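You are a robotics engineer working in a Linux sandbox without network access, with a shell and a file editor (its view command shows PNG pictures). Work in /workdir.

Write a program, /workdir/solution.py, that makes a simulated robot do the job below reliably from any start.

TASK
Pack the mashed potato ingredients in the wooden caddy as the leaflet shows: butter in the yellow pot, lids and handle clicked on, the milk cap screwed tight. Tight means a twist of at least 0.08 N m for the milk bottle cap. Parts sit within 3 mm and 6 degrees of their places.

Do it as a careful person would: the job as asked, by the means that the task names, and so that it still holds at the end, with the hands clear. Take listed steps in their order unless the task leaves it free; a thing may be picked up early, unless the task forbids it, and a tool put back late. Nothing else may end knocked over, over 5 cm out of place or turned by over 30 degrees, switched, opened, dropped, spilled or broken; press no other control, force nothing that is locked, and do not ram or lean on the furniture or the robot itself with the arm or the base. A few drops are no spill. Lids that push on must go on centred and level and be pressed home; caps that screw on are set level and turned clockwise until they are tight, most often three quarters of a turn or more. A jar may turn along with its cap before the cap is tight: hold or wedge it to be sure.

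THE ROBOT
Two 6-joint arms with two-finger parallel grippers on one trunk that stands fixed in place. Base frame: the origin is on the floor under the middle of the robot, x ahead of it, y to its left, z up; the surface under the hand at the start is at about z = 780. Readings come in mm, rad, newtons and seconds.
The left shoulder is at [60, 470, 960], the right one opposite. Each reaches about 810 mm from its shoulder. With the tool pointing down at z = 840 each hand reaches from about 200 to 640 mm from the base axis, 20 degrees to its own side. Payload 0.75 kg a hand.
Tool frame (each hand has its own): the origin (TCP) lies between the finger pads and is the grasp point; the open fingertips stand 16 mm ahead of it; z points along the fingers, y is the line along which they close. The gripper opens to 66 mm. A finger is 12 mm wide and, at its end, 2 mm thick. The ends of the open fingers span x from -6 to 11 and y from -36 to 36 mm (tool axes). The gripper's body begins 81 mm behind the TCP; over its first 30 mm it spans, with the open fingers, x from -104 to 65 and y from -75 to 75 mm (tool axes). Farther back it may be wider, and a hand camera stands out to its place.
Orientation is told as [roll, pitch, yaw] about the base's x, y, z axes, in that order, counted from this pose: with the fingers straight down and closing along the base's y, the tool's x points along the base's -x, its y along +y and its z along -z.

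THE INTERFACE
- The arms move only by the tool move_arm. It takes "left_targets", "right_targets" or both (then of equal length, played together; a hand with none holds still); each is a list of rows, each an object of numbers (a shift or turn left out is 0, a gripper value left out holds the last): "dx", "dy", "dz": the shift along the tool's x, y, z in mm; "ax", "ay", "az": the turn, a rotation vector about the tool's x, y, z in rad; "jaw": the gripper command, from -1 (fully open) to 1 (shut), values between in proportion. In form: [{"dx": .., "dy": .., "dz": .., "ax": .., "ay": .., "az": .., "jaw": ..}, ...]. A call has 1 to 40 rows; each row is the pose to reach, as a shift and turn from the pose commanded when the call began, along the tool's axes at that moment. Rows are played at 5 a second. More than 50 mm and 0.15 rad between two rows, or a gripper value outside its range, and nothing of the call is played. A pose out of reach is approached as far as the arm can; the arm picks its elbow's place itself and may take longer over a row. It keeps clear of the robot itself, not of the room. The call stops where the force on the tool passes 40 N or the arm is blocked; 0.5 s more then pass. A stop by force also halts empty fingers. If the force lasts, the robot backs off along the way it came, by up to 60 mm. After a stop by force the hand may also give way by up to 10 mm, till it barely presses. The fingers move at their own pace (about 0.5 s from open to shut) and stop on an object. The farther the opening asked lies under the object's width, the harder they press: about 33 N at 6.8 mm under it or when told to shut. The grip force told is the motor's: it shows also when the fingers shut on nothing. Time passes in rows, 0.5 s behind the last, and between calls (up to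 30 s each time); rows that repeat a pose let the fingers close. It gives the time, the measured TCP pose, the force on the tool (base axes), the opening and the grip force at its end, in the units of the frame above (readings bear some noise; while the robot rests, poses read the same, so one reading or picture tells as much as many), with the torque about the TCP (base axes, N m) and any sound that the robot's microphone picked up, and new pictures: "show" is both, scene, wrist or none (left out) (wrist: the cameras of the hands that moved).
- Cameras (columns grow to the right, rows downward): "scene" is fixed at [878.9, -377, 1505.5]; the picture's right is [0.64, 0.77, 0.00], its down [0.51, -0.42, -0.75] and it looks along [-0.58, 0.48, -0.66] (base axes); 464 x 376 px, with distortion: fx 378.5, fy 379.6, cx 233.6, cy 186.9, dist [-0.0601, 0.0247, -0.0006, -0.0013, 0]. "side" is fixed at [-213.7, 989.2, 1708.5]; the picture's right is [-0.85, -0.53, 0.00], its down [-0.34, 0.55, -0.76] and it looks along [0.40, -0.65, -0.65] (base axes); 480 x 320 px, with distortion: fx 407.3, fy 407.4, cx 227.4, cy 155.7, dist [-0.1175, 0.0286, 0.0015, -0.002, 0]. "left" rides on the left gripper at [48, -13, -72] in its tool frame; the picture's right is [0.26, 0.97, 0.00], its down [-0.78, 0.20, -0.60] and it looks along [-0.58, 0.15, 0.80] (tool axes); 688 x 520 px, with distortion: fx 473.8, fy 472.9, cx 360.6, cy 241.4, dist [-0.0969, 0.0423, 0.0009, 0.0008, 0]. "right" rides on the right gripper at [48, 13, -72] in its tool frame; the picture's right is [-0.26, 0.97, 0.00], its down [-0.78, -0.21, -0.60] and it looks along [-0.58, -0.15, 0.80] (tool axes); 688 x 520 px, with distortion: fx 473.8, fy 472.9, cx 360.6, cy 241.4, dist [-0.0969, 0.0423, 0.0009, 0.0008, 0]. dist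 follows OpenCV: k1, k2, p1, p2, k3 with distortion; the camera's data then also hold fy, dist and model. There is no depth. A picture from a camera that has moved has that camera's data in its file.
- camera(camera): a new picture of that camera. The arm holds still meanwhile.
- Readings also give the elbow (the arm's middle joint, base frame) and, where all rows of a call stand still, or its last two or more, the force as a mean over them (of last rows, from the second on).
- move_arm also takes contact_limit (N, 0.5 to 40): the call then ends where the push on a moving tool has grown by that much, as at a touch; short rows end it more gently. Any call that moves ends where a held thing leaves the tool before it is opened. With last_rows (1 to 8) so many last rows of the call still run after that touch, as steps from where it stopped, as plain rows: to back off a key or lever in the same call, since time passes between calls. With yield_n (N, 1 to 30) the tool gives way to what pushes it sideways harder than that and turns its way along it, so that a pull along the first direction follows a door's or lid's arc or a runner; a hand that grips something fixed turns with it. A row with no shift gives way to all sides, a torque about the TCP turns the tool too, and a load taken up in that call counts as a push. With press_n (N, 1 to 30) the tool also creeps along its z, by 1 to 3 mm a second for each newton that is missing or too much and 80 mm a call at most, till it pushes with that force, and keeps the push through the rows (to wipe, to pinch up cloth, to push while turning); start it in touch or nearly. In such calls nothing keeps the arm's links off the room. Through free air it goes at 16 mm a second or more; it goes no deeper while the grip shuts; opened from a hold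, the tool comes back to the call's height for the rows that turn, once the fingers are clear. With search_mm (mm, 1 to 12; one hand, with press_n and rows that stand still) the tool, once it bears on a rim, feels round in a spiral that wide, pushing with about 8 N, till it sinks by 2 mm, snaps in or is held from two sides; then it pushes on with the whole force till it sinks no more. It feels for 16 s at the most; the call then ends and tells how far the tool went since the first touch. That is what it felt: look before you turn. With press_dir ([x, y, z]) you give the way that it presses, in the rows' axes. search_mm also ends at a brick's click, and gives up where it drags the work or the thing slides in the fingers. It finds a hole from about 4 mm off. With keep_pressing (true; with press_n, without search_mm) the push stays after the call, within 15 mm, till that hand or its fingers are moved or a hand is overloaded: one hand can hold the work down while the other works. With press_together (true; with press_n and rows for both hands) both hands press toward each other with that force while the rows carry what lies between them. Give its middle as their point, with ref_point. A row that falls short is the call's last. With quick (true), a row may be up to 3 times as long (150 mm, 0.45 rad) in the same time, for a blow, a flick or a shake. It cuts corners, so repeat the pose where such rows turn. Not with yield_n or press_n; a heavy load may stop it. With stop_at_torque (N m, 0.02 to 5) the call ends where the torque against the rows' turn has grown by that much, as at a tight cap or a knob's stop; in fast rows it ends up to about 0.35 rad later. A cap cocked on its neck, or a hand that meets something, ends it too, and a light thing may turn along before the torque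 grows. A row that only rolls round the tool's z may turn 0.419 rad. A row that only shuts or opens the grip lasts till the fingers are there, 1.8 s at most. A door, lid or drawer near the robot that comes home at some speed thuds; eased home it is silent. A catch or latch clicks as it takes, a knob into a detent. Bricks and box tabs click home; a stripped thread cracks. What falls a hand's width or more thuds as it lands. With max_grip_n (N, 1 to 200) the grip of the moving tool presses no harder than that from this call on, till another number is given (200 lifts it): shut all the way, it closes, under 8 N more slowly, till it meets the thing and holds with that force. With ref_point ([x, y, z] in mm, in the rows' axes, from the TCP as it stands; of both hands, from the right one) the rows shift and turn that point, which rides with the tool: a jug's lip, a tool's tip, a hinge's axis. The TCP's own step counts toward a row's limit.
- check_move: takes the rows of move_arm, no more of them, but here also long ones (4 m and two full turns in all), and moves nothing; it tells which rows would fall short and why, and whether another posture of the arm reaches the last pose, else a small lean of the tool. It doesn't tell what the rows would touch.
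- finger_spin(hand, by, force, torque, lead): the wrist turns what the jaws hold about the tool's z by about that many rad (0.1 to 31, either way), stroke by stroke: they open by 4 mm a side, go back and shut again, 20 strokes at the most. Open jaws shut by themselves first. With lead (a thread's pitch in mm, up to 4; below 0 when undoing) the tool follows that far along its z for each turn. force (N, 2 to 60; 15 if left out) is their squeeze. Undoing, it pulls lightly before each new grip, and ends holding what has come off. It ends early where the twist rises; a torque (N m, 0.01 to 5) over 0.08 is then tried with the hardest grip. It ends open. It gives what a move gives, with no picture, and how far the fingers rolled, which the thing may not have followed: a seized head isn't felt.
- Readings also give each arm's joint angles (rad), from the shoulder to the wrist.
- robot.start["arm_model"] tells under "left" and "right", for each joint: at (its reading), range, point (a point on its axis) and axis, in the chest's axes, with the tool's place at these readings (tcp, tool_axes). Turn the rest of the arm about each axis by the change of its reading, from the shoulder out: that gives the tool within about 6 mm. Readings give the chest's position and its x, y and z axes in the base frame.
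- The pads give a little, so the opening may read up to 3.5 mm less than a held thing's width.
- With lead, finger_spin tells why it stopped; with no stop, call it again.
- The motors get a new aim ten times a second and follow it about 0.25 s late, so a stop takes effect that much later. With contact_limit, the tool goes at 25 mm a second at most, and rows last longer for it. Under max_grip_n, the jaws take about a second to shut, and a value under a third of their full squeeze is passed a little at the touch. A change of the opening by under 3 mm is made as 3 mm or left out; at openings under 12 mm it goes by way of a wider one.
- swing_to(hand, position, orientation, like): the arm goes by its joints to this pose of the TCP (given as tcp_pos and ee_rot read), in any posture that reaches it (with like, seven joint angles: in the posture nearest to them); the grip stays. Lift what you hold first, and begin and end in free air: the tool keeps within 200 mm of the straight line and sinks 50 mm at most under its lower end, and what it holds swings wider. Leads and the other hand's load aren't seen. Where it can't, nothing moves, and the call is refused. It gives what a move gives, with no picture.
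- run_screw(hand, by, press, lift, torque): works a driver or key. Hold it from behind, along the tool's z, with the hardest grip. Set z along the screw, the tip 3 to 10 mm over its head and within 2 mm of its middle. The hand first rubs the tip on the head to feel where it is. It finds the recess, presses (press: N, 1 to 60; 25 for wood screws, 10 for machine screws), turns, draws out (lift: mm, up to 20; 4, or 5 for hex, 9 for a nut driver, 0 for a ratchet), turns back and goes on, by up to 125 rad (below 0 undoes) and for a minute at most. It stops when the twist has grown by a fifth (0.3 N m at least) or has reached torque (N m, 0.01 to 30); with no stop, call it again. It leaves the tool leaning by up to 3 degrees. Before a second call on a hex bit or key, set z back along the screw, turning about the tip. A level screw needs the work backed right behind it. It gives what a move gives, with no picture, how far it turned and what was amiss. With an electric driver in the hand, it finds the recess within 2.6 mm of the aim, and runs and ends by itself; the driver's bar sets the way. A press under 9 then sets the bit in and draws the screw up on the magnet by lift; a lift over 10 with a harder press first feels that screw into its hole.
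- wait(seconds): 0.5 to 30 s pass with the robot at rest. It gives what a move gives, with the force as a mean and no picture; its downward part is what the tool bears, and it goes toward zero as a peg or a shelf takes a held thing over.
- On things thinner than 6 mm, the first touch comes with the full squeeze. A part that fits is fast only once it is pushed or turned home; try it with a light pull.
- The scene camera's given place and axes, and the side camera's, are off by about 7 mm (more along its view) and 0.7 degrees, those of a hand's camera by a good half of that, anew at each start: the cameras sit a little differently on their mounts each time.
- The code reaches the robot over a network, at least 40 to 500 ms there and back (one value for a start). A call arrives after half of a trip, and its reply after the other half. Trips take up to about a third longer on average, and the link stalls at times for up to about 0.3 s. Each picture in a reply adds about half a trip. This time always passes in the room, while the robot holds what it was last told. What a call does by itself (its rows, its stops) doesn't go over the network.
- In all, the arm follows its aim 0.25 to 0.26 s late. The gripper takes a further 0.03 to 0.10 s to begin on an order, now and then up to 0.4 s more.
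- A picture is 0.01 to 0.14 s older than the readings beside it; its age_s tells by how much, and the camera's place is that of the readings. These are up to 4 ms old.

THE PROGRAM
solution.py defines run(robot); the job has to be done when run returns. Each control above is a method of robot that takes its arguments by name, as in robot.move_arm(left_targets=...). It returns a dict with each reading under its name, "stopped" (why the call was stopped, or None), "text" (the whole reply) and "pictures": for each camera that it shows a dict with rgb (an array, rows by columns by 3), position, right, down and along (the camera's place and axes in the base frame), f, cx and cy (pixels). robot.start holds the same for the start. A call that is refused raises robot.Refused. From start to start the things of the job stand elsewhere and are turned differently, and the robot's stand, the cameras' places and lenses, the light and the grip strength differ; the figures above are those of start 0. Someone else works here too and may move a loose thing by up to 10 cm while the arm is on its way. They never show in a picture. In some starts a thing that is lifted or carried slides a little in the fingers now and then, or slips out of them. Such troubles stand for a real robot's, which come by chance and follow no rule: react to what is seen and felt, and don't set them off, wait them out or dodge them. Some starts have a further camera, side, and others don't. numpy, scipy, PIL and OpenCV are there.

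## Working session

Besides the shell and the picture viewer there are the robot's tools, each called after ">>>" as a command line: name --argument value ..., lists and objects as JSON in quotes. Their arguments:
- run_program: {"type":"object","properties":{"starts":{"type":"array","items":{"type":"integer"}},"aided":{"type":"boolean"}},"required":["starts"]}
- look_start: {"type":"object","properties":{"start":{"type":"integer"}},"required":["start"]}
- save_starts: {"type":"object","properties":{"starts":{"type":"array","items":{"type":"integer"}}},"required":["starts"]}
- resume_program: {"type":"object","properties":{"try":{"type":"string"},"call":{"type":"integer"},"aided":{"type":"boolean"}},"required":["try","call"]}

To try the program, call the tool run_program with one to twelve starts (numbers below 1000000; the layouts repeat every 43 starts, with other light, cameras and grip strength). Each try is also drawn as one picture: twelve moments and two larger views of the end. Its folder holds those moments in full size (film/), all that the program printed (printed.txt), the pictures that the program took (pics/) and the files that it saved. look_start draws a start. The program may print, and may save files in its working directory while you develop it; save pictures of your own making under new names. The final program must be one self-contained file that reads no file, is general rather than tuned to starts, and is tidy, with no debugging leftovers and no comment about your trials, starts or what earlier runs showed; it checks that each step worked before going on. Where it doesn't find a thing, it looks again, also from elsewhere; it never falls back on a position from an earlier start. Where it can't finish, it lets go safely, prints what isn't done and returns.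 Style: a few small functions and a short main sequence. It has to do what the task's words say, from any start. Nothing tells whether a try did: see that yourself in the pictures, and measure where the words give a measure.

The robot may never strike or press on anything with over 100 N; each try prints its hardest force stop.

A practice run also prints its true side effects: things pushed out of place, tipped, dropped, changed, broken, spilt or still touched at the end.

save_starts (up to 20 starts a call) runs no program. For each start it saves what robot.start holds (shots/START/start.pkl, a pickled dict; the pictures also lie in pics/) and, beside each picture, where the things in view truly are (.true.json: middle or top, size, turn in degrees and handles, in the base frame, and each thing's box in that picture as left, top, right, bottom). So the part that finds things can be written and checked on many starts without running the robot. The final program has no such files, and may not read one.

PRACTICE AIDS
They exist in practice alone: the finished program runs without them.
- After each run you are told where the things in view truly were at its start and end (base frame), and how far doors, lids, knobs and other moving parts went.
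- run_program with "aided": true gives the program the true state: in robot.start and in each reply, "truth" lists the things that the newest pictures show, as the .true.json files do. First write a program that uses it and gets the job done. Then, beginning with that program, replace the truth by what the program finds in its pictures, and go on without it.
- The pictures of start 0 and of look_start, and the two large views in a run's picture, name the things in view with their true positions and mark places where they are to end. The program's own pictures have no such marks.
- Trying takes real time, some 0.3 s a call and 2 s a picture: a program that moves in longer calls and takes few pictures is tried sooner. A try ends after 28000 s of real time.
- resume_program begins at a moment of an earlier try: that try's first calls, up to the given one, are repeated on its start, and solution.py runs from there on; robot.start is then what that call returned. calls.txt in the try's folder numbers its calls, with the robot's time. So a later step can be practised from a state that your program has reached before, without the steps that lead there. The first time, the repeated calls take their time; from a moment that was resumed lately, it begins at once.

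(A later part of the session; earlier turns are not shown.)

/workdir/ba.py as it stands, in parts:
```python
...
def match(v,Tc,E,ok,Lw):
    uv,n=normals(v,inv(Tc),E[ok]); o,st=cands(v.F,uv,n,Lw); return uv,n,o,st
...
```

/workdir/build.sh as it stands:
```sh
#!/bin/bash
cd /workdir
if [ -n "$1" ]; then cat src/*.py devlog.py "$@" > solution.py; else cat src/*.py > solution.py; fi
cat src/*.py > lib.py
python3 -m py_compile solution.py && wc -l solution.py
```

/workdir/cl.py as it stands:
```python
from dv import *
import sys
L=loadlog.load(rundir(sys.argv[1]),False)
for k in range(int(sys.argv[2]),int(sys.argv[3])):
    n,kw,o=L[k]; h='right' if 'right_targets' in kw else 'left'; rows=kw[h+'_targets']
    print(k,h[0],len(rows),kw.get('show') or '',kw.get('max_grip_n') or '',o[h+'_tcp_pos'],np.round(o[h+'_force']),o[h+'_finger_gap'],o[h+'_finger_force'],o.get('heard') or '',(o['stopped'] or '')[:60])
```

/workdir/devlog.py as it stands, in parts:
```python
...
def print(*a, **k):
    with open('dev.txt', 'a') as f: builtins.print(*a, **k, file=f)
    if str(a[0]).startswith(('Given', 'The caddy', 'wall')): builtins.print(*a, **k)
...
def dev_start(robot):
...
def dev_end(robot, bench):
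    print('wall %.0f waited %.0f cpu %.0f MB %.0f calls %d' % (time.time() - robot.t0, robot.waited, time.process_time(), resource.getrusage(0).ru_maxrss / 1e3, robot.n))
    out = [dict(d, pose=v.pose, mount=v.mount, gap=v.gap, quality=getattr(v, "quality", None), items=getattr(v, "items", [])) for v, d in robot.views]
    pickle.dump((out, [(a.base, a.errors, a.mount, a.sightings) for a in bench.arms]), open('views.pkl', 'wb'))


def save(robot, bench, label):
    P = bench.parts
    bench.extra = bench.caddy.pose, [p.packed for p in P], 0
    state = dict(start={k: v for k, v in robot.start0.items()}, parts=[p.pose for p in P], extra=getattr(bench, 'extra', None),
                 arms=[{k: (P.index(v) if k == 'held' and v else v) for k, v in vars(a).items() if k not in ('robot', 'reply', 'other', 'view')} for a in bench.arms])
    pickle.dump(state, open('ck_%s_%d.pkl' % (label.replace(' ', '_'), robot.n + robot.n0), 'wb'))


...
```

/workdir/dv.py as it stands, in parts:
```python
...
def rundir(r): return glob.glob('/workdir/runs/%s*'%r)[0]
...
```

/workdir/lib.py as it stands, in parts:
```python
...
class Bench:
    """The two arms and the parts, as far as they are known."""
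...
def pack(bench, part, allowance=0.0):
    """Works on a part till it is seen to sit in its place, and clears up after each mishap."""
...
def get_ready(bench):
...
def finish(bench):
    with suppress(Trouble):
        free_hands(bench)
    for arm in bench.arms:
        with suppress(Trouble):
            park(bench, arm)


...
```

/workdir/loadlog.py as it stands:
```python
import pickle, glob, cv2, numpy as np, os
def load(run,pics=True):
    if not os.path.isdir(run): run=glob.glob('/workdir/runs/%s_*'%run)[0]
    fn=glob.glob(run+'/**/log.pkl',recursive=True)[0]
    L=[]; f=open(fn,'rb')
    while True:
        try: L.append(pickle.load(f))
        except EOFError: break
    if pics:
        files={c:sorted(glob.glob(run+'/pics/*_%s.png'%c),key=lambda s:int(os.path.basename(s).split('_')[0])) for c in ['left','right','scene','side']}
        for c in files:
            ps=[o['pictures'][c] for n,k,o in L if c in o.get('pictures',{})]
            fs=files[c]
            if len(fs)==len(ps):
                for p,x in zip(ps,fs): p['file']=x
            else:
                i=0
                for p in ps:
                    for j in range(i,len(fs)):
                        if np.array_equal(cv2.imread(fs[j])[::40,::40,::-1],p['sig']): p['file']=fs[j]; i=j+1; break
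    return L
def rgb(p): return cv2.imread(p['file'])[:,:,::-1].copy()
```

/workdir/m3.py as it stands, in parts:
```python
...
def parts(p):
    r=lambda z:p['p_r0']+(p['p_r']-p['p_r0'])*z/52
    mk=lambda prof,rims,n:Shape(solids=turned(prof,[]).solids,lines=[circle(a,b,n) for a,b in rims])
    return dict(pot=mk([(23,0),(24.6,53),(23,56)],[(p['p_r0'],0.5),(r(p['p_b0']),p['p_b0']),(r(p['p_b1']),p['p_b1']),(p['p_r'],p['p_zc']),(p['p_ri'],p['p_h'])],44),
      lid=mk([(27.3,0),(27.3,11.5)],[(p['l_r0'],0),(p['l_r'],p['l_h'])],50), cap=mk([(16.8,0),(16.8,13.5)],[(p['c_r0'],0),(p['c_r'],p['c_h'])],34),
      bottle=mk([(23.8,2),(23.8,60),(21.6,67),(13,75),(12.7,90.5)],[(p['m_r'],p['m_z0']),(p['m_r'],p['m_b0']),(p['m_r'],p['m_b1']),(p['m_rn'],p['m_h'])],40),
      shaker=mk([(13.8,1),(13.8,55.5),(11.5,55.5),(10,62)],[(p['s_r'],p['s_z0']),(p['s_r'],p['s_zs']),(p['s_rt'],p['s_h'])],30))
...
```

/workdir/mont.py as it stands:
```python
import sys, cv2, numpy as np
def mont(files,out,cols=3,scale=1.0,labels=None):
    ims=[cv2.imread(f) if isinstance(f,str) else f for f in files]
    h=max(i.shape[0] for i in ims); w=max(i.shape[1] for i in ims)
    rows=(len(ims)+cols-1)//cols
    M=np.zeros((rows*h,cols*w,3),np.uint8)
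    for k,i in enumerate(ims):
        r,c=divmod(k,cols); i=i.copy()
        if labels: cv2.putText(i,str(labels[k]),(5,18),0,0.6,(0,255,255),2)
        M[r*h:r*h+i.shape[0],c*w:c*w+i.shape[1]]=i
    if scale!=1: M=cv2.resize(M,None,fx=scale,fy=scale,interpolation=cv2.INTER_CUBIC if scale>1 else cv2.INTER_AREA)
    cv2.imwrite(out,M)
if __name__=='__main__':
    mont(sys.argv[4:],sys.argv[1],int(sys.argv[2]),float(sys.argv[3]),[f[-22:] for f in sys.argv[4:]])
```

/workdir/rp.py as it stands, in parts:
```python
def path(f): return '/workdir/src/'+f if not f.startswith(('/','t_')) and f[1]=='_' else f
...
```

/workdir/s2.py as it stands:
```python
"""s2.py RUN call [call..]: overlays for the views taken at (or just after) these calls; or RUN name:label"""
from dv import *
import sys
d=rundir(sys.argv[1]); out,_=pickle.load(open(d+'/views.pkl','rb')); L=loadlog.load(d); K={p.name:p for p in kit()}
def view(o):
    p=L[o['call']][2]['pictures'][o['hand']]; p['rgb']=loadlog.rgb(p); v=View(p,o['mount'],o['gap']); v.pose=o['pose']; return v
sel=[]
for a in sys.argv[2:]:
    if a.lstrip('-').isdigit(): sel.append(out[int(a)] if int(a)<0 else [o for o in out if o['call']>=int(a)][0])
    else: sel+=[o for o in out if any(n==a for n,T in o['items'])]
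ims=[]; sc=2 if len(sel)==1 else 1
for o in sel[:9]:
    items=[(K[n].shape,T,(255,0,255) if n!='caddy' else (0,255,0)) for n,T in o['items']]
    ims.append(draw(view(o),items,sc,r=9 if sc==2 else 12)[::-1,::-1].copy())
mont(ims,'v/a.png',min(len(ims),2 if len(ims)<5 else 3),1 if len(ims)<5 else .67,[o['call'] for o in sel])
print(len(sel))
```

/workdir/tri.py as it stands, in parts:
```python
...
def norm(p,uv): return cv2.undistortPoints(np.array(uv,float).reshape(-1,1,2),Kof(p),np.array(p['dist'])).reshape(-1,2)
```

```bash
cd /workdir; md5sum solution.py final_060.py; ls runs/060_start1005 runs/060_start1005/film; ls runs/060_start1005/pics | wc -l; sed -n 1,5p runs/060_start1005/calls.txt; ls runs/060_start1005/pics | head -150 | tr '\n' ' '
```

```text
6d465edef9fd532dafe3c9d447b5c2a6  solution.py
6d465edef9fd532dafe3c9d447b5c2a6  final_060.py
runs/060_start1005:
calls.txt
film
film.png
pics
printed.txt
solution.py

runs/060_start1005/film:
00_0s.png
01_45s.png
02_66s.png
03_153s.png
04_237s.png
05_300s.png
06_426s.png
07_528s.png
08_731s.png
09_1004s.png
10_1119s.png
11_1289s.png
144
1 6.0 s move_arm
2 10.5 s move_arm
3 15.5 s move_arm
4 16.5 s move_arm
5 20.2 s move_arm
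000_left.json 000_left.png 000_right.json 000_right.png 000_scene.json 000_scene.png 000_side.json 000_side.png 006_left.json 006_left.png 008_left.json 008_left.png 013_left.json 013_left.png 016_left.json 016_left.png 019_left.json 019_left.png 022_left.json 022_left.png 024_left.json 024_left.png 028_left.json 028_left.png 030_left.json 030_left.png 033_left.json 033_left.png 037_right.json 037_right.png 040_right.json 040_right.png 044_right.json 044_right.png 047_right.json 047_right.png 049_right.json 049_right.png 052_right.json 052_right.png 054_right.json 054_right.png 057_right.json 057_right.png 059_right.json 059_right.png 062_right.json 062_right.png 069_right.json 069_right.png 071_right.json 071_right.png 074_right.json 074_right.png 081_left.json 081_left.png 083_left.json 083_left.png 087_left.json 087_left.png 093_right.json 093_right.png 107_left.json 107_left.png 110_left.json 110_left.png 114_left.json 114_left.png 118_left.json 118_left.png 124_left.json 124_left.png 126_left.json 126_left.png 131_left.json 131_left.png 134_left.json 134_left.png 136_left.json 136_left.png 146_right.json 146_right.png 159_left.json 159_left.png 162_left.json 162_left.png 167_left.json 167_left.png 170_left.json 170_left.png 177_left.json 177_left.png 179_left.json 179_left.png 185_left.json 185_left.png 186_left.json 186_left.png 192_left.json 192_left.png 194_left.json 194_left.png 198_left.json 198_left.png 200_left.json 200_left.png 204_left.json 204_left.png 206_left.json 206_left.png 212_left.json 212_left.png 213_left.json 213_left.png 215_left.json 215_left.png 217_left.json 217_left.png 219_left.json 219_left.png 222_left.json 222_left.png 226_left.json 226_left.png 228_left.json 228_left.png 234_left.json 234_left.png 236_left.json 236_left.png 242_left.json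 242_left.png 244_left.json 244_left.png 249_left.json 249_left.png 252_left.json 252_left.png 472_right.json 472_right.png 486_right.json 486_right.png 505_right.json 505_right.png 
```

View /workdir/runs/060_start1005/film.png

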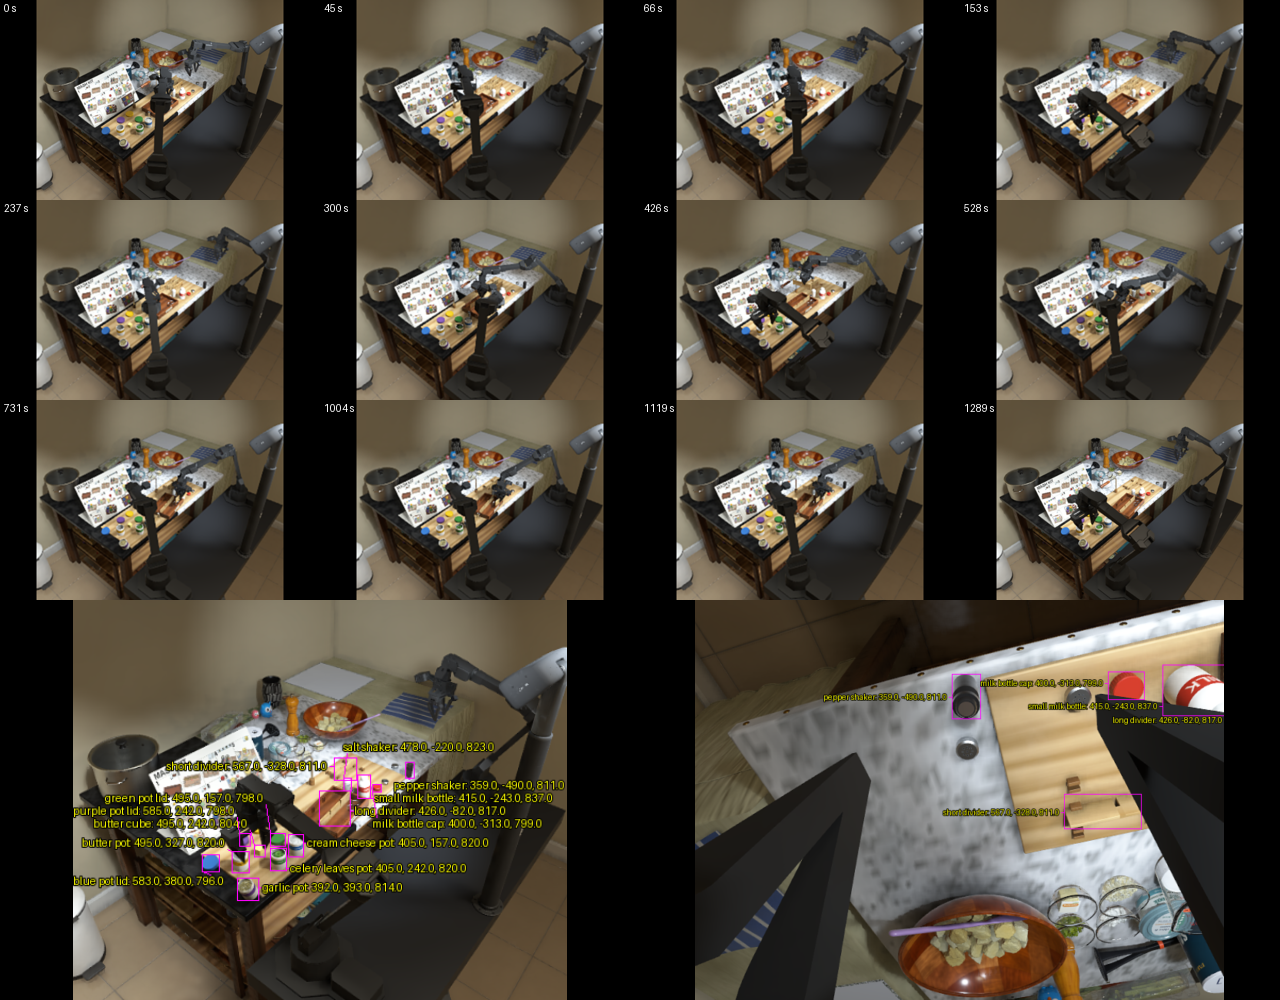

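```bash
cd /workdir && cat > pm.py <<'E'
"""pm.py RUN_startS from to [scale] : montage of a final run's pictures"""
import sys,glob,cv2,numpy as np,os
d='runs/'+sys.argv[1]+'/pics/'; a,b=int(sys.argv[2]),int(sys.argv[3]); sc=float(sys.argv[4]) if len(sys.argv)>4 else .5
fs=[f for f in sorted(glob.glob(d+'*t.png'),key=lambda f:int(os.path.basename(f).split('_')[0])) if a<=int(os.path.basename(f).split('_')[0])<=b]
ims=[]
for f in fs:
    im=cv2.resize(cv2.imread(f)[::-1,::-1],None,fx=sc,fy=sc,interpolation=cv2.INTER_AREA).copy(); cv2.putText(im,os.path.basename(f)[:-4],(4,16),0,.55,(0,255,255),2); ims.append(im)
n=int(1400/ims[0].shape[1]); ims+=[ims[0]*0]*(-len(ims)%n)
cv2.imwrite('v/a.png',np.vstack([np.hstack(ims[k:k+n]) for k in range(0,len(ims),n)])); print(len(fs))
E
python3 pm.py 060_start1005 131 213; cat runs/060_start1005/pics/159_left.json | head -30
```

```text
20
{"position": [413.8, 197.9, 972.9], "right": [0.9507, 0.3069, -0.0466], "down": [0.1886, -0.452, 0.8718], "along": [0.2465, -0.8375, -0.4876], "f": 473.8, "cx": 360.6, "cy": 241.4, "fy": 472.9, "dist": [-0.0969, 0.0423, 0.0009, 0.0008, 0], "model": "radial", "age_s": 0.048}
```

View /workdir/v/a.png

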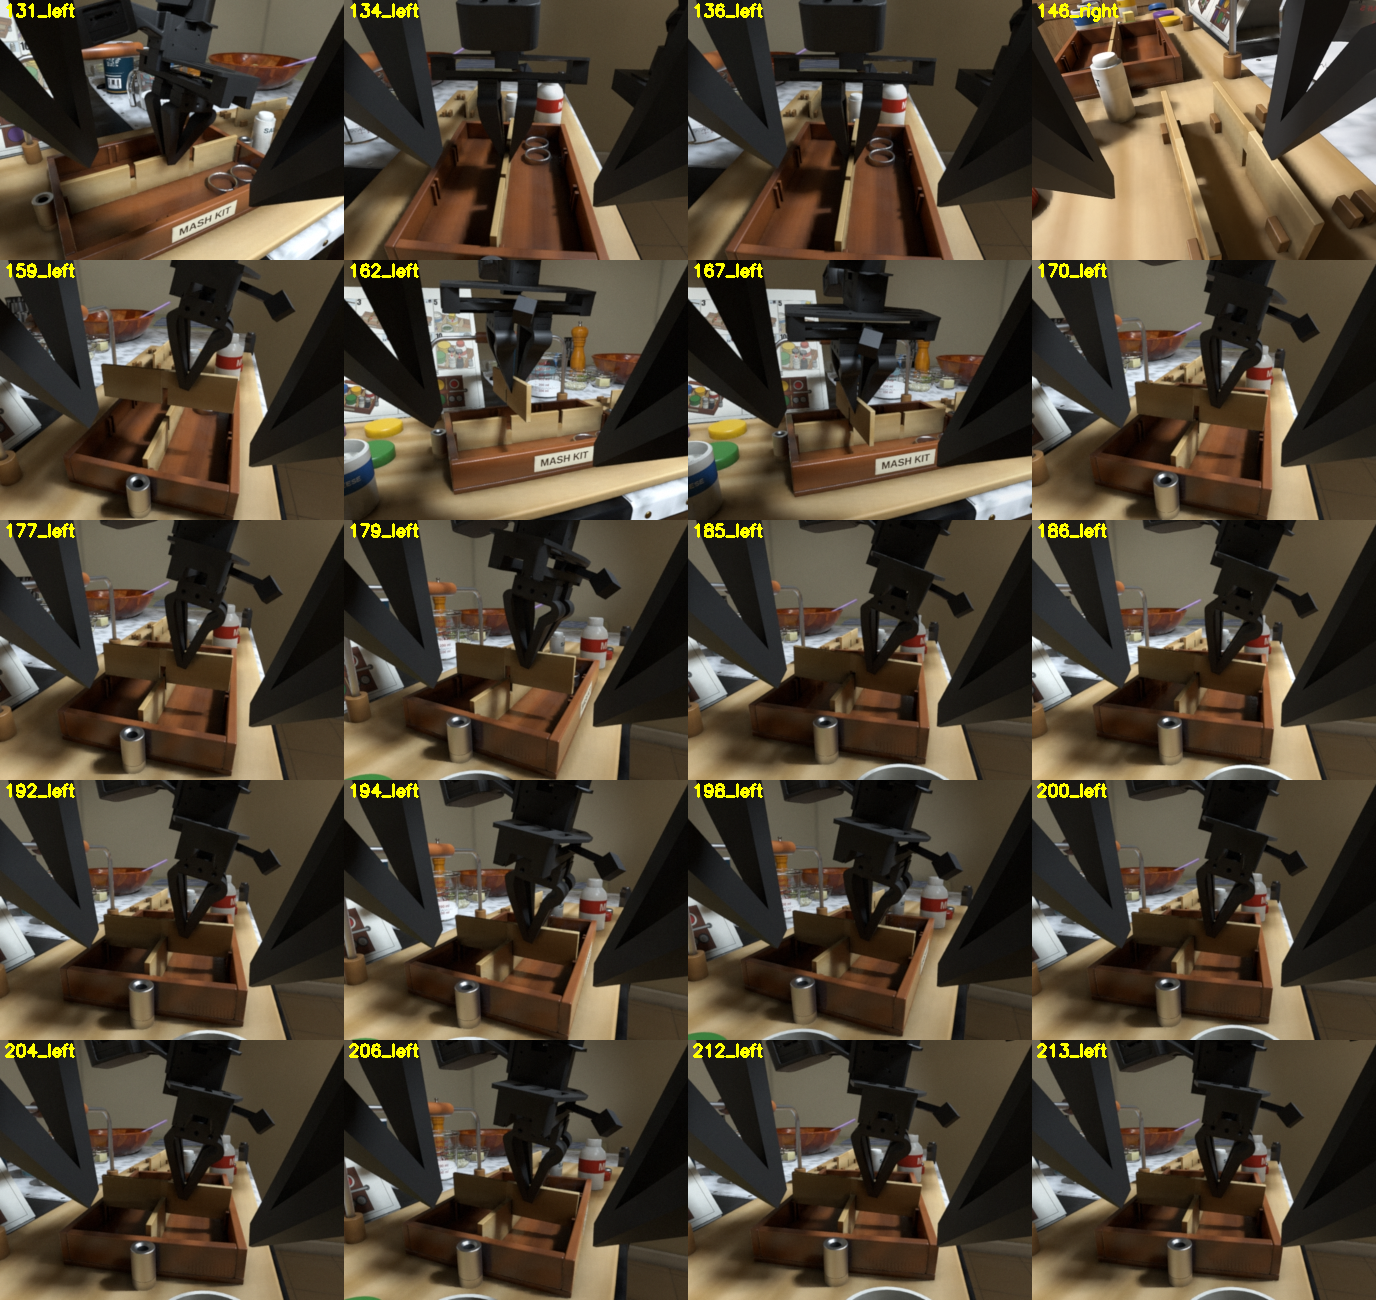

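```bash
cd /workdir && python3 pm.py 060_start1005 214 520; awk 'NR>=250 && NR<=300' runs/060_start1005/calls.txt | tr '\n' ';'
```

```text
15
250 797.8 s move_arm;251 801.8 s move_arm;252 803.5 s move_arm;253 805.1 s move_arm;254 806.8 s move_arm;255 808.4 s move_arm;256 810.0 s move_arm;257 812.8 s move_arm;258 816.5 s move_arm;259 819.6 s move_arm;260 823.4 s move_arm;261 825.1 s move_arm;262 826.7 s move_arm;263 828.4 s move_arm;264 830.0 s move_arm;265 831.7 s move_arm;266 834.2 s move_arm;267 838.1 s move_arm;268 841.3 s move_arm;269 845.1 s move_arm;270 846.8 s move_arm;271 848.5 s move_arm;272 850.2 s move_arm;273 851.8 s move_arm;274 853.5 s move_arm;275 856.1 s move_arm;276 860.0 s move_arm;277 863.1 s move_arm;278 867.0 s move_arm;279 868.6 s move_arm;280 870.3 s move_arm;281 872.0 s move_arm;282 873.8 s move_arm;283 875.7 s move_arm;284 878.1 s move_arm;285 881.9 s move_arm;286 884.6 s move_arm;287 888.5 s move_arm;288 890.2 s move_arm;289 891.8 s move_arm;290 893.5 s move_arm;291 895.1 s move_arm;292 896.8 s move_arm;293 899.4 s move_arm;294 903.2 s move_arm;295 905.9 s move_arm;296 909.9 s move_arm;297 911.5 s move_arm;298 913.1 s move_arm;299 914.7 s move_arm;300 916.4 s move_arm;
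```

View /workdir/v/a.png

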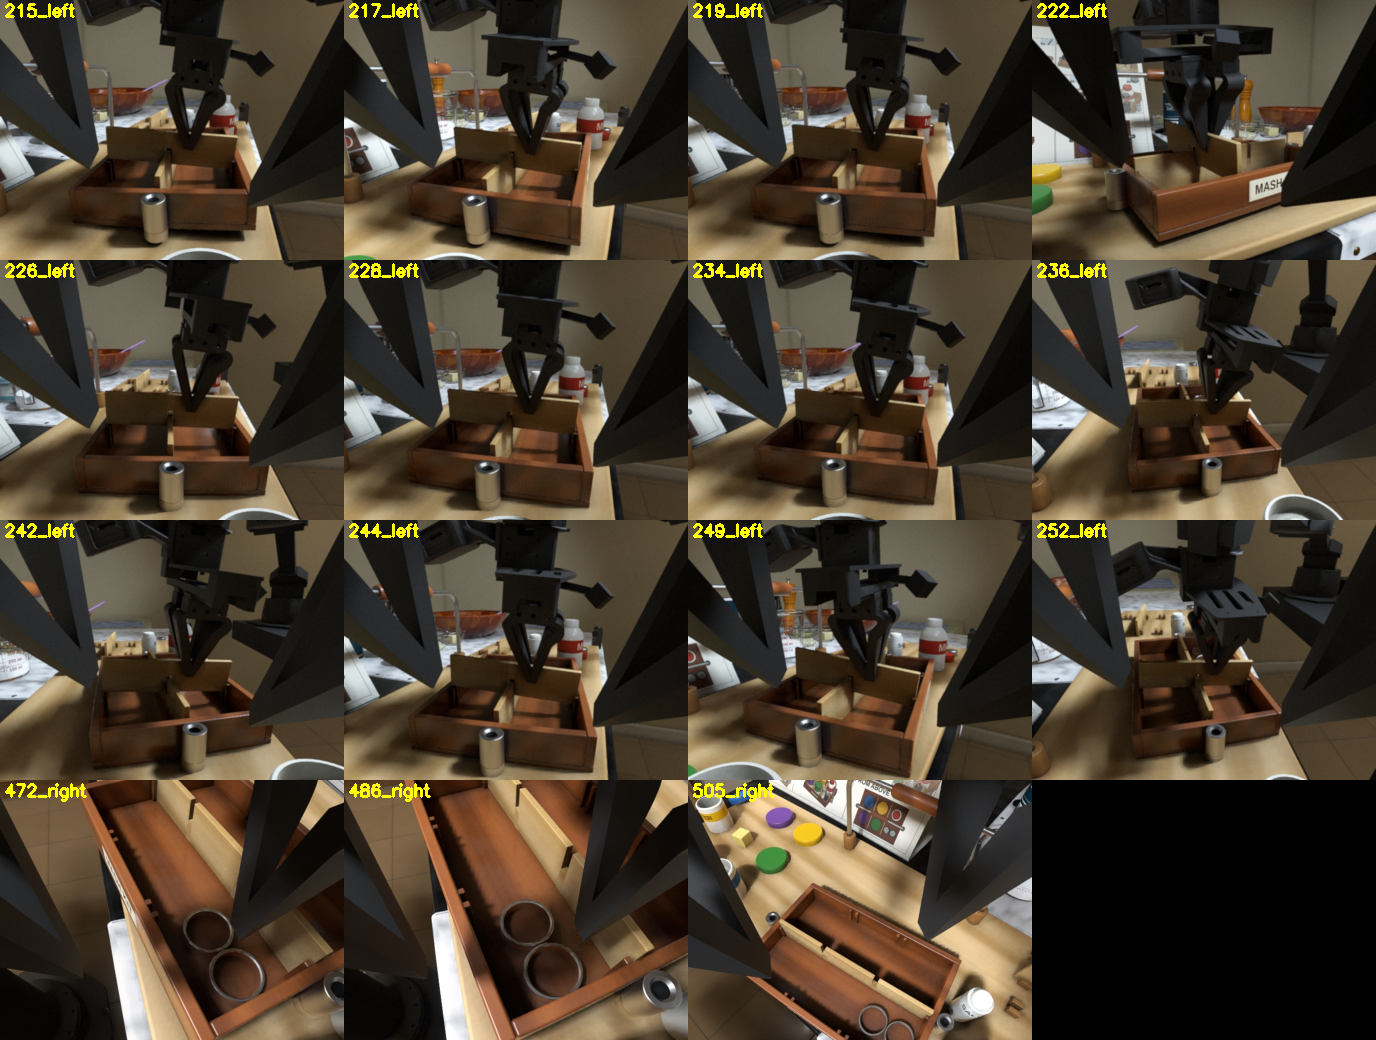

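```bash
cd /workdir && cat > t_i.py <<'E'


WALL = 3000


def run(robot):
    robot = dev_start(robot); bench = Bench(robot)
    try:
        get_ready(bench)
        for part in bench.parts[:3]:
            save(robot, bench, part.name)
            pack(bench, part)
        print("The caddy has its dividers.")
    except Trouble as t:
        print("Given up", t)
    finally:
        finish(bench)
        dev_end(robot, bench)
E
./build.sh t_i.py
```

```text
2221 solution.py
```

>>> run_program --starts '[1005]' --aided true

```text
start 1005: the program ran to its end; ended at 884 s after 252 calls; force stops 0; side effects: none; picture: runs/061_start1005/film.png
truly, at the start (base frame, mm): long divider middle [610.0, -330.0, 811.0], turned -90.0 degrees; short divider middle [565.0, -330.0, 811.0], turned -90.0 degrees; short divider middle [520.0, -330.0, 811.0], turned -90.0 degrees; garlic pot middle [390.0, 388.0, 815.0], turned 34.0 degrees; celery leaves pot middle [403.0, 240.0, 820.0], turned -90.0 degrees; cream cheese pot middle [403.0, 155.0, 820.0], turned -90.0 degrees; butter pot middle [493.0, 325.0, 820.0], turned -90.0 degrees; butter cube middle [493.0, 240.0, 804.0], turned -78.0 degrees; small milk bottle middle [413.0, -245.0, 837.0], turned -90.0 degrees; salt shaker middle [476.0, -222.0, 823.0], turned -86.0 degrees; pepper shaker middle [359.0, -490.0, 811.0], turned 8.0 degrees; purple pot lid middle [583.0, 240.0, 798.0], turned -90.0 degrees; green pot lid middle [493.0, 155.0, 798.0], turned -90.0 degrees; blue pot lid middle [582.0, 375.0, 797.0], turned -75.0 degrees; yellow pot lid middle [583.0, 155.0, 798.0], turned -90.0 degrees; milk bottle cap middle [398.0, -315.0, 799.0], turned -90.0 degrees
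truly, at the end (base frame, mm): long divider middle [465.0, -47.0, 817.0], turned -88.0 degrees; short divider middle [466.0, -83.0, 817.0], turned -179.0 degrees; short divider middle [464.0, -9.0, 817.0], turned -179.0 degrees; garlic pot middle [391.0, 390.0, 814.0], turned 33.0 degrees; celery leaves pot middle [403.0, 240.0, 820.0], turned -90.0 degrees; cream cheese pot middle [403.0, 155.0, 820.0], turned -90.0 degrees; butter pot middle [493.0, 325.0, 820.0], turned -90.0 degrees; butter cube middle [493.0, 240.0, 804.0], turned -78.0 degrees; small milk bottle middle [413.0, -245.0, 837.0], turned -90.0 degrees; salt shaker middle [476.0, -222.0, 823.0], turned -86.0 degrees; pepper shaker middle [359.0, -490.0, 811.0], turned 8.0 degrees; purple pot lid middle [583.0, 240.0, 798.0], turned -90.0 degrees; green pot lid middle [493.0, 155.0, 798.0], turned -90.0 degrees; blue pot lid middle [582.0, 377.0, 796.0], turned -75.0 degrees; yellow pot lid middle [583.0, 155.0, 798.0], turned -90.0 degrees; milk bottle cap middle [398.0, -315.0, 799.0], turned -90.0 degrees
The caddy has its dividers.
wall 1599 waited 1460 cpu 142 MB 308 calls 252
```

```bash
cd /workdir; sed -n '/^long divider/,$p' runs/061_start1005/dev.txt | cut -c1-130
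```

```text
long divider right True cost 0.37 tilt 10 t271 call 74
    track caddy q0.71 n343 [-1.0 0.2 -0.3 -0.1 0.1 0.0]
    track caddy q0.74 n252 [1.0 -0.3 0.1 -0.0 -0.3 -0.2]
    held long divider q0.59 n411 [-0.5 0.3 0.1 -0.4 1.0 -0.5]
    held long divider q0.60 n410 [-0.7 0.2 0.1 -0.4 1.6 -0.4]
    held long divider q0.61 n400 [-1.7 -0.7 0.3 -0.4 7.1 -0.6]
   ends [-1.   0.2 43.1] [-1.   0.6 43.2]
    track caddy q0.76 n280 [0.9 -3.9 -0.2 0.3 0.2 0.7]
    track caddy q0.78 n300 [0.1 0.5 0.4 -0.3 0.0 -0.0]
    held long divider q0.61 n436 [0.5 -0.1 -0.3 0.1 -0.8 0.6]
    held long divider q0.61 n436 [0.5 -0.1 -0.3 0.1 -0.8 0.6]
    held long divider q0.61 n436 [0.5 -0.1 -0.3 0.1 -0.8 0.6]
   ends [ 0.4 -1.  16.8] [ 0.7 -1.4 27.9]
    track caddy q0.79 n337 [2.9 -4.6 -0.2 0.1 0.2 -0.8]
    track caddy q0.71 n270 [0.2 -0.4 -0.8 0.3 -0.1 0.3]
    held long divider q0.60 n410 [-0.1 -1.0 -0.3 0.4 0.4 -0.3]
    held long divider q0.60 n410 [-0.1 -1.0 -0.3 0.4 0.4 -0.3]
    held long divider q0.60 n410 [-0.1 -1.0 -0.3 0.4 0.4 -0.3]
   ends [-0.7 -0.5 16.8] [-0.7 -0.9 14.2]
    track caddy q0.77 n290 [0.6 1.2 1.2 -0.3 -0.2 -0.3]
    track caddy q0.75 n281 [0.1 0.4 -0.3 0.0 0.0 0.2]
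    held long divider q0.64 n422 [-0.1 0.2 0.4 -1.0 0.0 -0.2]
    held long divider q0.64 n422 [-0.1 0.2 0.4 -1.0 -0.0 -0.2]
    held long divider q0.64 n422 [-0.1 0.2 0.4 -1.0 -0.0 -0.3]
   ends [-0.2 -0.   0.5] [-0.2  0.3 -0.4]
    track caddy q0.74 n275 [4.2 -4.4 -0.2 -0.1 -0.0 -0.1]
    held long divider q0.64 n190 [0.1 -0.2 0.2 0.2 0.0 0.2]
    held long divider q0.64 n190 [0.2 -0.9 -0.3 0.1 0.1 0.2]
    held long divider q0.64 n190 [0.2 -2.9 -1.5 -0.4 0.2 0.1]
    spot left short divider q0.77 n135 [-0.5 1.0 -0.6 0.0 -0.1 0.0]
    grip [0.2 -0.5 -1.4 0.1 0.0 -0.3] F [1.9 0.4 0.3] gap 19.0 
left short divider right True cost 0.47 tilt 15 t412 call 117
    track caddy q0.66 n354 [-0.2 0.0 0.6 -0.2 0.2 -0.1]
    track caddy q0.60 n525 [1.5 -0.1 -1.2 0.2 -0.8 0.1]
    held left short divider q0.53 n282 [-0.3 -1.4 -2.1 -0.8 -0.8 -0.5]
    held left short divider q0.53 n283 [-0.3 -1.5 -2.1 -1.0 -0.8 -0.5]
    held left short divider q0.54 n283 [-0.3 -1.6 -2.1 -1.1 -0.8 -0.5]
   ends [ 1.1 -0.7 51.8] [ 1.1  0.7 52.7]
    track caddy q0.60 n490 [-1.7 -0.8 0.6 0.0 0.4 -0.1]
    track caddy q0.71 n371 [-0.0 0.1 -0.1 -0.2 0.2 0.1]
    held left short divider q0.56 n272 [-0.5 0.3 2.2 0.1 0.3 0.5]
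    held left short divider q0.56 n272 [-0.5 0.3 2.2 0.1 0.3 0.5]
    held left short divider q0.56 n272 [-0.5 0.3 2.2 0.1 0.3 0.5]
   ends [-1.4 -1.3 33.6] [-1.4 -2.7 34.7]
    track caddy q0.70 n380 [0.5 3.1 0.1 0.1 0.2 -0.2]
    track caddy q0.59 n505 [-0.2 -1.1 -0.1 -0.1 -0.4 -0.2]
    held left short divider q0.53 n268 [-0.6 -0.2 -0.7 0.4 0.3 0.3]
    held left short divider q0.53 n269 [-0.7 0.2 -0.6 0.8 0.6 -0.2]
    held left short divider q0.57 n263 [-0.3 -1.9 -1.9 0.2 -0.9 1.8]
   ends [-2.1  5.9 27.5] [-2.   0.5 29.6]
    track caddy q0.67 n377 [-3.7 -2.1 -0.0 -0.0 0.4 2.6]
    track caddy q0.67 n379 [0.0 0.1 0.1 -0.0 0.0 -0.0]
    held left short divider q0.59 n296 [0.3 -0.4 0.2 0.4 1.3 -0.8]
    held left short divider q0.60 n294 [0.1 1.0 0.9 2.7 1.9 -1.3]
    held left short divider q0.61 n292 [0.1 1.5 1.1 3.4 2.1 -1.5]
   ends [-0.6 -9.2 20.7] [-0.1 -0.2 27.8]
    track caddy q0.70 n385 [-0.5 -5.3 -0.2 0.1 -0.2 2.3]
    track caddy q0.66 n420 [-0.7 0.8 -0.2 0.1 0.0 0.1]
    held left short divider q0.56 n269 [1.4 -0.3 1.4 0.2 -5.0 -0.2]
    held left short divider q0.57 n268 [1.5 -0.6 1.3 0.0 -5.1 0.1]
    held left short divider q0.57 n268 [1.5 -0.9 1.1 -0.3 -5.3 0.2]
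   ends [-0.2 -6.7 13. ] [ 0.3  1.1 21.9]
    track caddy q0.61 n509 [1.9 -1.6 0.1 0.1 -0.6 0.6]
    track caddy q0.67 n328 [-1.3 0.4 0.3 -0.2 0.7 -0.1]
    held left short divider q0.56 n273 [0.3 1.9 1.0 -1.2 0.4 -0.4]
    held left short divider q0.59 n278 [0.3 1.6 1.1 -2.5 0.3 -0.7]
    held left short divider q0.59 n278 [0.4 1.5 1.1 -2.8 0.3 -0.7]
   ends [-0.6 -9.  42.2] [-0.1  0.  49.6]
    track caddy q0.73 n377 [0.2 1.4 -0.4 -0.0 0.1 -0.3]
    track caddy q0.61 n428 [1.6 0.1 -0.1 0.2 -0.6 0.3]
    held left short divider q0.58 n273 [1.0 -0.7 -0.3 0.2 -0.2 0.2]
    held left short divider q0.58 n272 [1.0 -0.7 -0.4 0.4 -0.2 0.2]
    held left short divider q0.58 n271 [1.1 -0.7 -0.4 0.5 -0.2 0.2]
   ends [-1.3  2.1 31.9] [-1.3  2.  30.9]
    track caddy q0.73 n396 [-4.5 -0.4 0.1 -0.1 0.5 0.6]
    track caddy q0.73 n396 [0.0 0.1 0.0 0.0 -0.0 -0.0]
    held left short divider q0.61 n288 [-1.1 -0.6 -0.8 0.2 0.5 -0.1]
    held left short divider q0.61 n290 [-1.2 -0.9 -1.0 0.6 0.1 0.7]
    held left short divider q0.60 n311 [-1.1 -1.0 -1.1 0.5 0.1 0.7]
   ends [-0.8  0.3 18.8] [-0.3  1.4 29.8]
    track caddy q0.70 n397 [-3.4 1.8 -0.0 -0.1 0.1 -0.1]
    track caddy q0.61 n427 [1.7 0.2 -0.1 0.1 -0.5 0.2]
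    held left short divider q0.52 n220 [3.8 0.5 1.3 0.2 -4.9 -0.3]
    held left short divider q0.52 n220 [3.8 0.4 1.3 0.1 -5.0 -0.3]
    held left short divider q0.52 n220 [3.9 0.4 1.4 0.1 -5.0 -0.3]
   ends [-0.6 -0.2 11.8] [-0.4  1.4 19.6]
    track caddy q0.62 n444 [-2.1 1.8 0.9 -0.3 0.4 -0.1]
    track caddy q0.72 n374 [1.0 0.9 -0.7 0.2 0.1 0.6]
    held left short divider q0.60 n222 [-0.1 0.9 0.5 -0.8 -0.6 0.9]
    held left short divider q0.59 n222 [-0.0 1.0 0.7 -1.0 -0.8 1.1]
    held left short divider q0.59 n224 [-0.0 1.0 0.7 -1.1 -0.8 1.1]
   ends [-1.6  0.6 -0.5] [-1.5 -0.5  3.1]
    track caddy q0.72 n388 [-0.3 2.1 -0.0 0.0 -0.1 -0.3]
    track caddy q0.72 n452 [-0.3 0.5 -0.4 0.1 -0.2 -0.0]
    held left short divider q0.60 n232 [-0.2 -0.1 -0.6 0.1 -0.4 -0.4]
    held left short divider q0.62 n232 [-0.3 -1.1 -1.3 0.4 0.1 -1.1]
    held left short divider q0.62 n233 [-0.2 -1.1 -1.3 0.5 0.1 -1.1]
   ends [-1.7  0.6  1.6] [-1.7  2.4  1.6]
    track caddy q0.69 n472 [-0.2 2.4 -0.5 -0.1 0.1 2.1]
    held left short divider q0.53 n85 [0.4 -0.2 0.6 -0.4 0.2 0.2]
    held left short divider q0.60 n92 [-2.9 -1.3 0.5 -1.4 0.8 -0.7]
    held left short divider q0.61 n95 [-1.0 -3.4 0.9 -5.6 -0.9 2.8]
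    spot right short divider q0.59 n129 [-0.1 0.3 -0.3 0.0 -0.3 -0.1]
    grip [0.8 -0.7 0.8 0.3 0.1 -0.1] F [4.3 1.3 0.6] gap 19.2 
right short divider right True cost 0.24 tilt 5 t742 call 211
    track caddy q0.70 n434 [-0.0 0.9 0.3 0.0 0.1 -0.2]
    track caddy q0.63 n571 [0.4 -0.9 -0.0 -0.1 -0.3 -0.1]
    held right short divider q0.57 n274 [-0.6 -0.9 -0.0 -0.5 -0.2 -0.3]
    held right short divider q0.59 n272 [-2.4 -0.5 0.1 -0.7 -0.2 -0.6]
    held right short divider q0.59 n272 [-2.4 -0.5 0.1 -0.8 -0.2 -0.6]
   ends [ 1.8  0.6 50.9] [ 1.8  1.1 50.7]
    track caddy q0.60 n494 [0.3 0.4 -0.3 -0.1 0.1 0.2]
    track caddy q0.69 n378 [-0.5 0.7 0.4 0.3 0.4 -0.1]
    held right short divider q0.60 n282 [0.6 -0.0 0.2 0.1 0.7 -0.2]
    held right short divider q0.60 n282 [0.6 -0.0 0.2 0.2 0.7 -0.2]
    held right short divider q0.60 n282 [0.6 -0.0 0.2 0.2 0.7 -0.2]
   ends [ 0.1  1.1 29.7] [ 0.1  2.5 29.3]
    track caddy q0.66 n389 [-2.4 0.1 -0.5 0.0 -0.5 0.6]
    track caddy q0.65 n435 [0.5 -0.8 -0.2 -0.4 0.2 -0.4]
    held right short divider q0.61 n266 [0.2 -0.5 -0.6 -0.4 0.1 -0.0]
    held right short divider q0.61 n267 [0.2 -0.5 -0.6 -0.6 0.0 -0.0]
    held right short divider q0.61 n267 [0.2 -0.6 -0.6 -0.7 0.1 -0.0]
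   ends [ 1.2 -0.4 17.2] [ 1.6  0.3 28. ]
    track caddy q0.66 n458 [-4.6 1.4 0.3 0.3 -0.3 0.4]
    track caddy q0.70 n403 [-0.2 0.6 0.0 -0.1 0.3 -0.2]
    held right short divider q0.65 n271 [-0.1 0.2 0.2 -0.6 -0.7 0.7]
    held right short divider q0.65 n271 [-0.1 0.1 0.2 -0.8 -0.8 0.8]
    held right short divider q0.65 n271 [-0.0 0.1 0.2 -0.9 -0.8 0.8]
   ends [-0.1  0.7 17.9] [-0.1 -0.1 16.3]
    track caddy q0.71 n420 [1.0 0.7 0.2 0.0 -0.1 0.1]
    track caddy q0.68 n441 [-0.0 -0.4 -0.2 0.0 -0.2 0.1]
    held right short divider q0.54 n240 [0.4 0.1 0.1 0.2 -0.3 0.2]
    held right short divider q0.55 n242 [0.5 -0.1 -0.0 0.4 -0.4 0.4]
    held right short divider q0.56 n242 [-0.5 2.4 2.1 -1.2 0.2 -0.6]
   ends [-0.3  0.2 -0.5] [-0.3  0.1  0.7]
    track caddy q0.66 n440 [-3.8 3.8 -0.5 -0.2 -0.2 1.7]
    held right short divider q0.49 n114 [-0.2 0.1 0.5 -0.1 0.3 0.3]
    held right short divider q0.54 n116 [-0.1 1.1 1.3 -0.8 -0.1 1.1]
    held right short divider q0.57 n117 [-0.8 2.6 2.4 -1.9 0.3 0.5]
The caddy has its dividers.
wall 1599 waited 1460 cpu 142 MB 308 calls 252
```

```bash
cd /workdir && cat > tr.py <<'E'
"""end truth (x y of long, short, short, garlic, celery, cheese, butter pot, bottle, salt, pepper) -> misses in the caddy's frame"""
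import numpy as np,sys
N=np.array([[0,0],[0,-37],[0,37],[-37,74],[-37,0],[37,74],[37,0],[37,-74],[-36.7,-57],[-36.7,-91.2]],float)
for l in sys.stdin:
    v=l.split(); P=np.array(v[1:],float).reshape(-1,2); k=[0,1,2,8,9]
    a,b=N[k]-N[k].mean(0),P[k]-P[k].mean(0); t=np.arctan2((a[:,0]*b[:,1]-a[:,1]*b[:,0]).sum(),(a*b).sum())
    R=np.array([[np.cos(t),-np.sin(t)],[np.sin(t),np.cos(t)]]); M=(P-P[k].mean(0))@R+N[k].mean(0)-N
    print(v[0],'turn %.1f'%np.degrees(t),'misses',np.round(np.linalg.norm(M,axis=1),1))
E
python3 tr.py <<'E'
42 411 55 413 18 411 92 373 128 374 53 447 130 448 55 450 -20 376 -4 377 -37
1001 361 56 363 19 361 92 324 128 324 55 397 130 399 56 399 -20 327 -2 327 -37
1002 514 -94 516 -131 513 -57 476 -21 478 -96 549 -18 551 -92 553 -166 481 -153 482 -186
1003 311 -47 313 -85 311 -10 273 24 276 -50 347 26 348 -46 350 -120 277 -105 276 -139
1004 313 -48 314 -85 313 -12 274 24 276 -49 348 27 349 -47 353 -123 278 -106 279 -140
1006 462 2 464 -36 461 38 423 74 424 0 497 77 499 4 502 -72 428 -56 428 -91
1007 463 55 464 18 463 91 424 128 426 53 500 129 500 56 500 -19 428 -4 429 -37
1008 412 -44 413 -82 411 -8 373 28 375 -46 448 30 448 -45 452 -117 377 -102 378 -137
1009 364 51 366 14 364 87 326 123 328 49 401 125 402 51 403 -23 330 -7 331 -42
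1010 313 102 313 65 313 139 276 176 275 101 350 176 351 101 350 27 276 44 277 11
1011 464 53 465 16 464 89 426 127 427 53 501 127 501 53 503 -22 428 -5 428 -39
E
python3 - <<'E'
import glob,re,collections
H=collections.defaultdict(list)
for f in sorted(glob.glob('/workdir/runs/04[45]*/dev.txt')+glob.glob('/workdir/runs/05[567]*/dev.txt')):
    cur=None;n=0
    for l in open(f):
        m=re.match(r'([a-z ]+?) (left|right) (True|False)',l)
        if m or l.startswith(('The caddy','Given')):
            if cur and n: H[cur].append((n,f.split('/')[3]))
            cur=m and m.group(1); n=0
        if l.startswith('   ends'): n+=1
for k,v in H.items(): print(k,sorted(collections.Counter(n for n,_ in v).items()),[x for x in v if x[0]>7])
E
```

```text
42 turn 1.4 misses [0.6 0.6 0.4 0.3 1.  0.4 0.9 1.8 0.9 0.3]
1001 turn 1.5 misses [0.8 0.5 0.7 1.4 0.8 0.6 0.7 3.1 0.6 0.6]
1002 turn 2.7 misses [0.5 0.2 0.2 2.  0.6 1.  0.5 1.9 0.7 0.7]
1003 turn 1.1 misses [0.8 0.9 0.3 2.  2.4 1.4 0.9 0.6 0.9 0.8]
1004 turn 1.2 misses [0.5 0.3 0.8 1.3 0.5 1.  1.5 1.8 0.  0.4]
1006 turn 1.8 misses [0.6 0.7 0.5 0.3 1.4 0.4 1.4 0.8 0.8 0.5]
1007 turn 1.3 misses [0.6 0.5 0.7 0.7 0.8 1.4 0.7 2.1 0.7 0.5]
1008 turn 1.6 misses [0.6 0.5 0.4 0.4 0.4 1.1 1.8 1.  0.6 0.3]
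1009 turn 1.8 misses [0.8 0.3 0.8 0.8 0.6 1.8 0.9 1.4 0.5 0.4]
1010 turn 0.3 misses [0.1 0.1 0.2 0.5 1.2 0.4 1.5 1.1 0.9 0.6]
1011 turn 0.5 misses [0.5 0.6 0.6 1.  0.8 0.4 0.3 1.4 0.3 0.3]
long divider [(3, 1), (4, 43), (5, 12), (6, 2), (8, 1), (12, 1)] [(12, '045_start51'), (8, '045_start66')]
left short divider [(5, 47), (6, 10), (7, 2), (18, 1)] [(18, '057_start149')]
right short divider [(5, 48), (6, 6), (7, 3), (8, 1), (11, 2)] [(11, '045_start51'), (8, '055_start129'), (11, '056_start113')]
handle [(4, 57), (6, 1)] []
```

```bash
cd /workdir && python3 cl.py 061_start1005 117 205 | grep wrist | cut -c1-70 | tr '\n' ';'; python3 - <<'E'
import subprocess
from dv import *
L=loadlog.load(rundir('061_start1005'),False)
c=[k for k in range(117,205) if L[k][1].get('show')]
print(c); subprocess.run(['python3','s2.py','061_start1005',*map(str,c[4:8])])
E
```

```text
122 l 1 wrist  [433.6, 127.5, 926.6] [ 0. -0. -1.] 66.0 0.0  ;125 l 1 wrist  [286.5, 46.0, 912.2] [ 0. -3. -0.] 66.0 0.1  ;130 l 1 wrist  [286.9, 46.8, 912.3] [ 0. -1. -1.] 66.0 0.0  ;133 l 1 wrist  [430.4, 131.0, 910.3] [-0.  0. -0.] 66.0 0.1  ;138 l 1 wrist  [430.3, 130.9, 911.3] [ 0. -0.  0.] 66.0 0.2  ;141 l 1 wrist  [286.6, 45.1, 910.9] [-0. -1. -1.] 66.0 0.0  ;148 l 1 wrist  [428.7, 132.9, 914.3] [ 2. -2.  0.] 66.0 0.0  ;149 l 1 wrist  [428.5, 133.0, 914.2] [ 2. -1.  1.] 66.0 0.0  ;154 l 1 wrist  [422.4, 130.7, 910.9] [ 1. -0.  1.] 66.0 0.0  ;156 l 1 wrist  [389.4, 126.6, 895.1] [ 1. -2. -1.] 66.0 0.1  ;160 l 1 wrist  [275.1, 40.2, 893.9] [ 1. -2. -0.] 66.0 0.0  ;163 l 1 wrist  [420.7, 124.5, 911.2] [ 1.  0. -1.] 66.0 0.1  ;167 l 1 wrist  [424.4, 117.6, 925.6] [0. 0. 0.] 66.0 0.1  ;170 l 1 wrist  [311.4, 29.4, 881.9] [-1. -0. -0.] 66.0 0.1  ;175 l 1 wrist  [424.9, 117.5, 927.4] [ 2.  0. -0.] 66.0 0.0  ;176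 l 1 wrist  [424.9, 117.5, 927.4] [ 1. -1. -1.] 66.0 0.0  ;182 l 1 wrist  [417.5, 125.3, 911.7] [ 1. -2. -0.] 66.0 0.1  ;185 l 1 wrist  [307.2, 29.7, 880.9] [ 1. -2. -0.] 66.0 0.0  ;189 l 1 wrist  [219.6, -42.2, 904.4] [ 0. -3. -1.] 66.0 0.1  ;192 l 1 wrist  [419.8, 119.2, 927.3] [ 0.  0. -0.] 66.0 0.1  ;196 l 1 wrist  [417.1, 122.2, 926.6] [ 0. -1.  0.] 66.0 0.0  ;198 l 1 wrist  [388.1, 121.8, 910.2] [ 0.  0. -1.] 66.0 0.1  ;200 l 1 wrist  [387.9, 121.5, 910.6] [ 1. -0. -0.] 66.0 0.0  ;4
[122, 125, 130, 133, 138, 141, 148, 149, 154, 156, 160, 163, 167, 170, 175, 176, 182, 185, 189, 192, 196, 198, 200]
```

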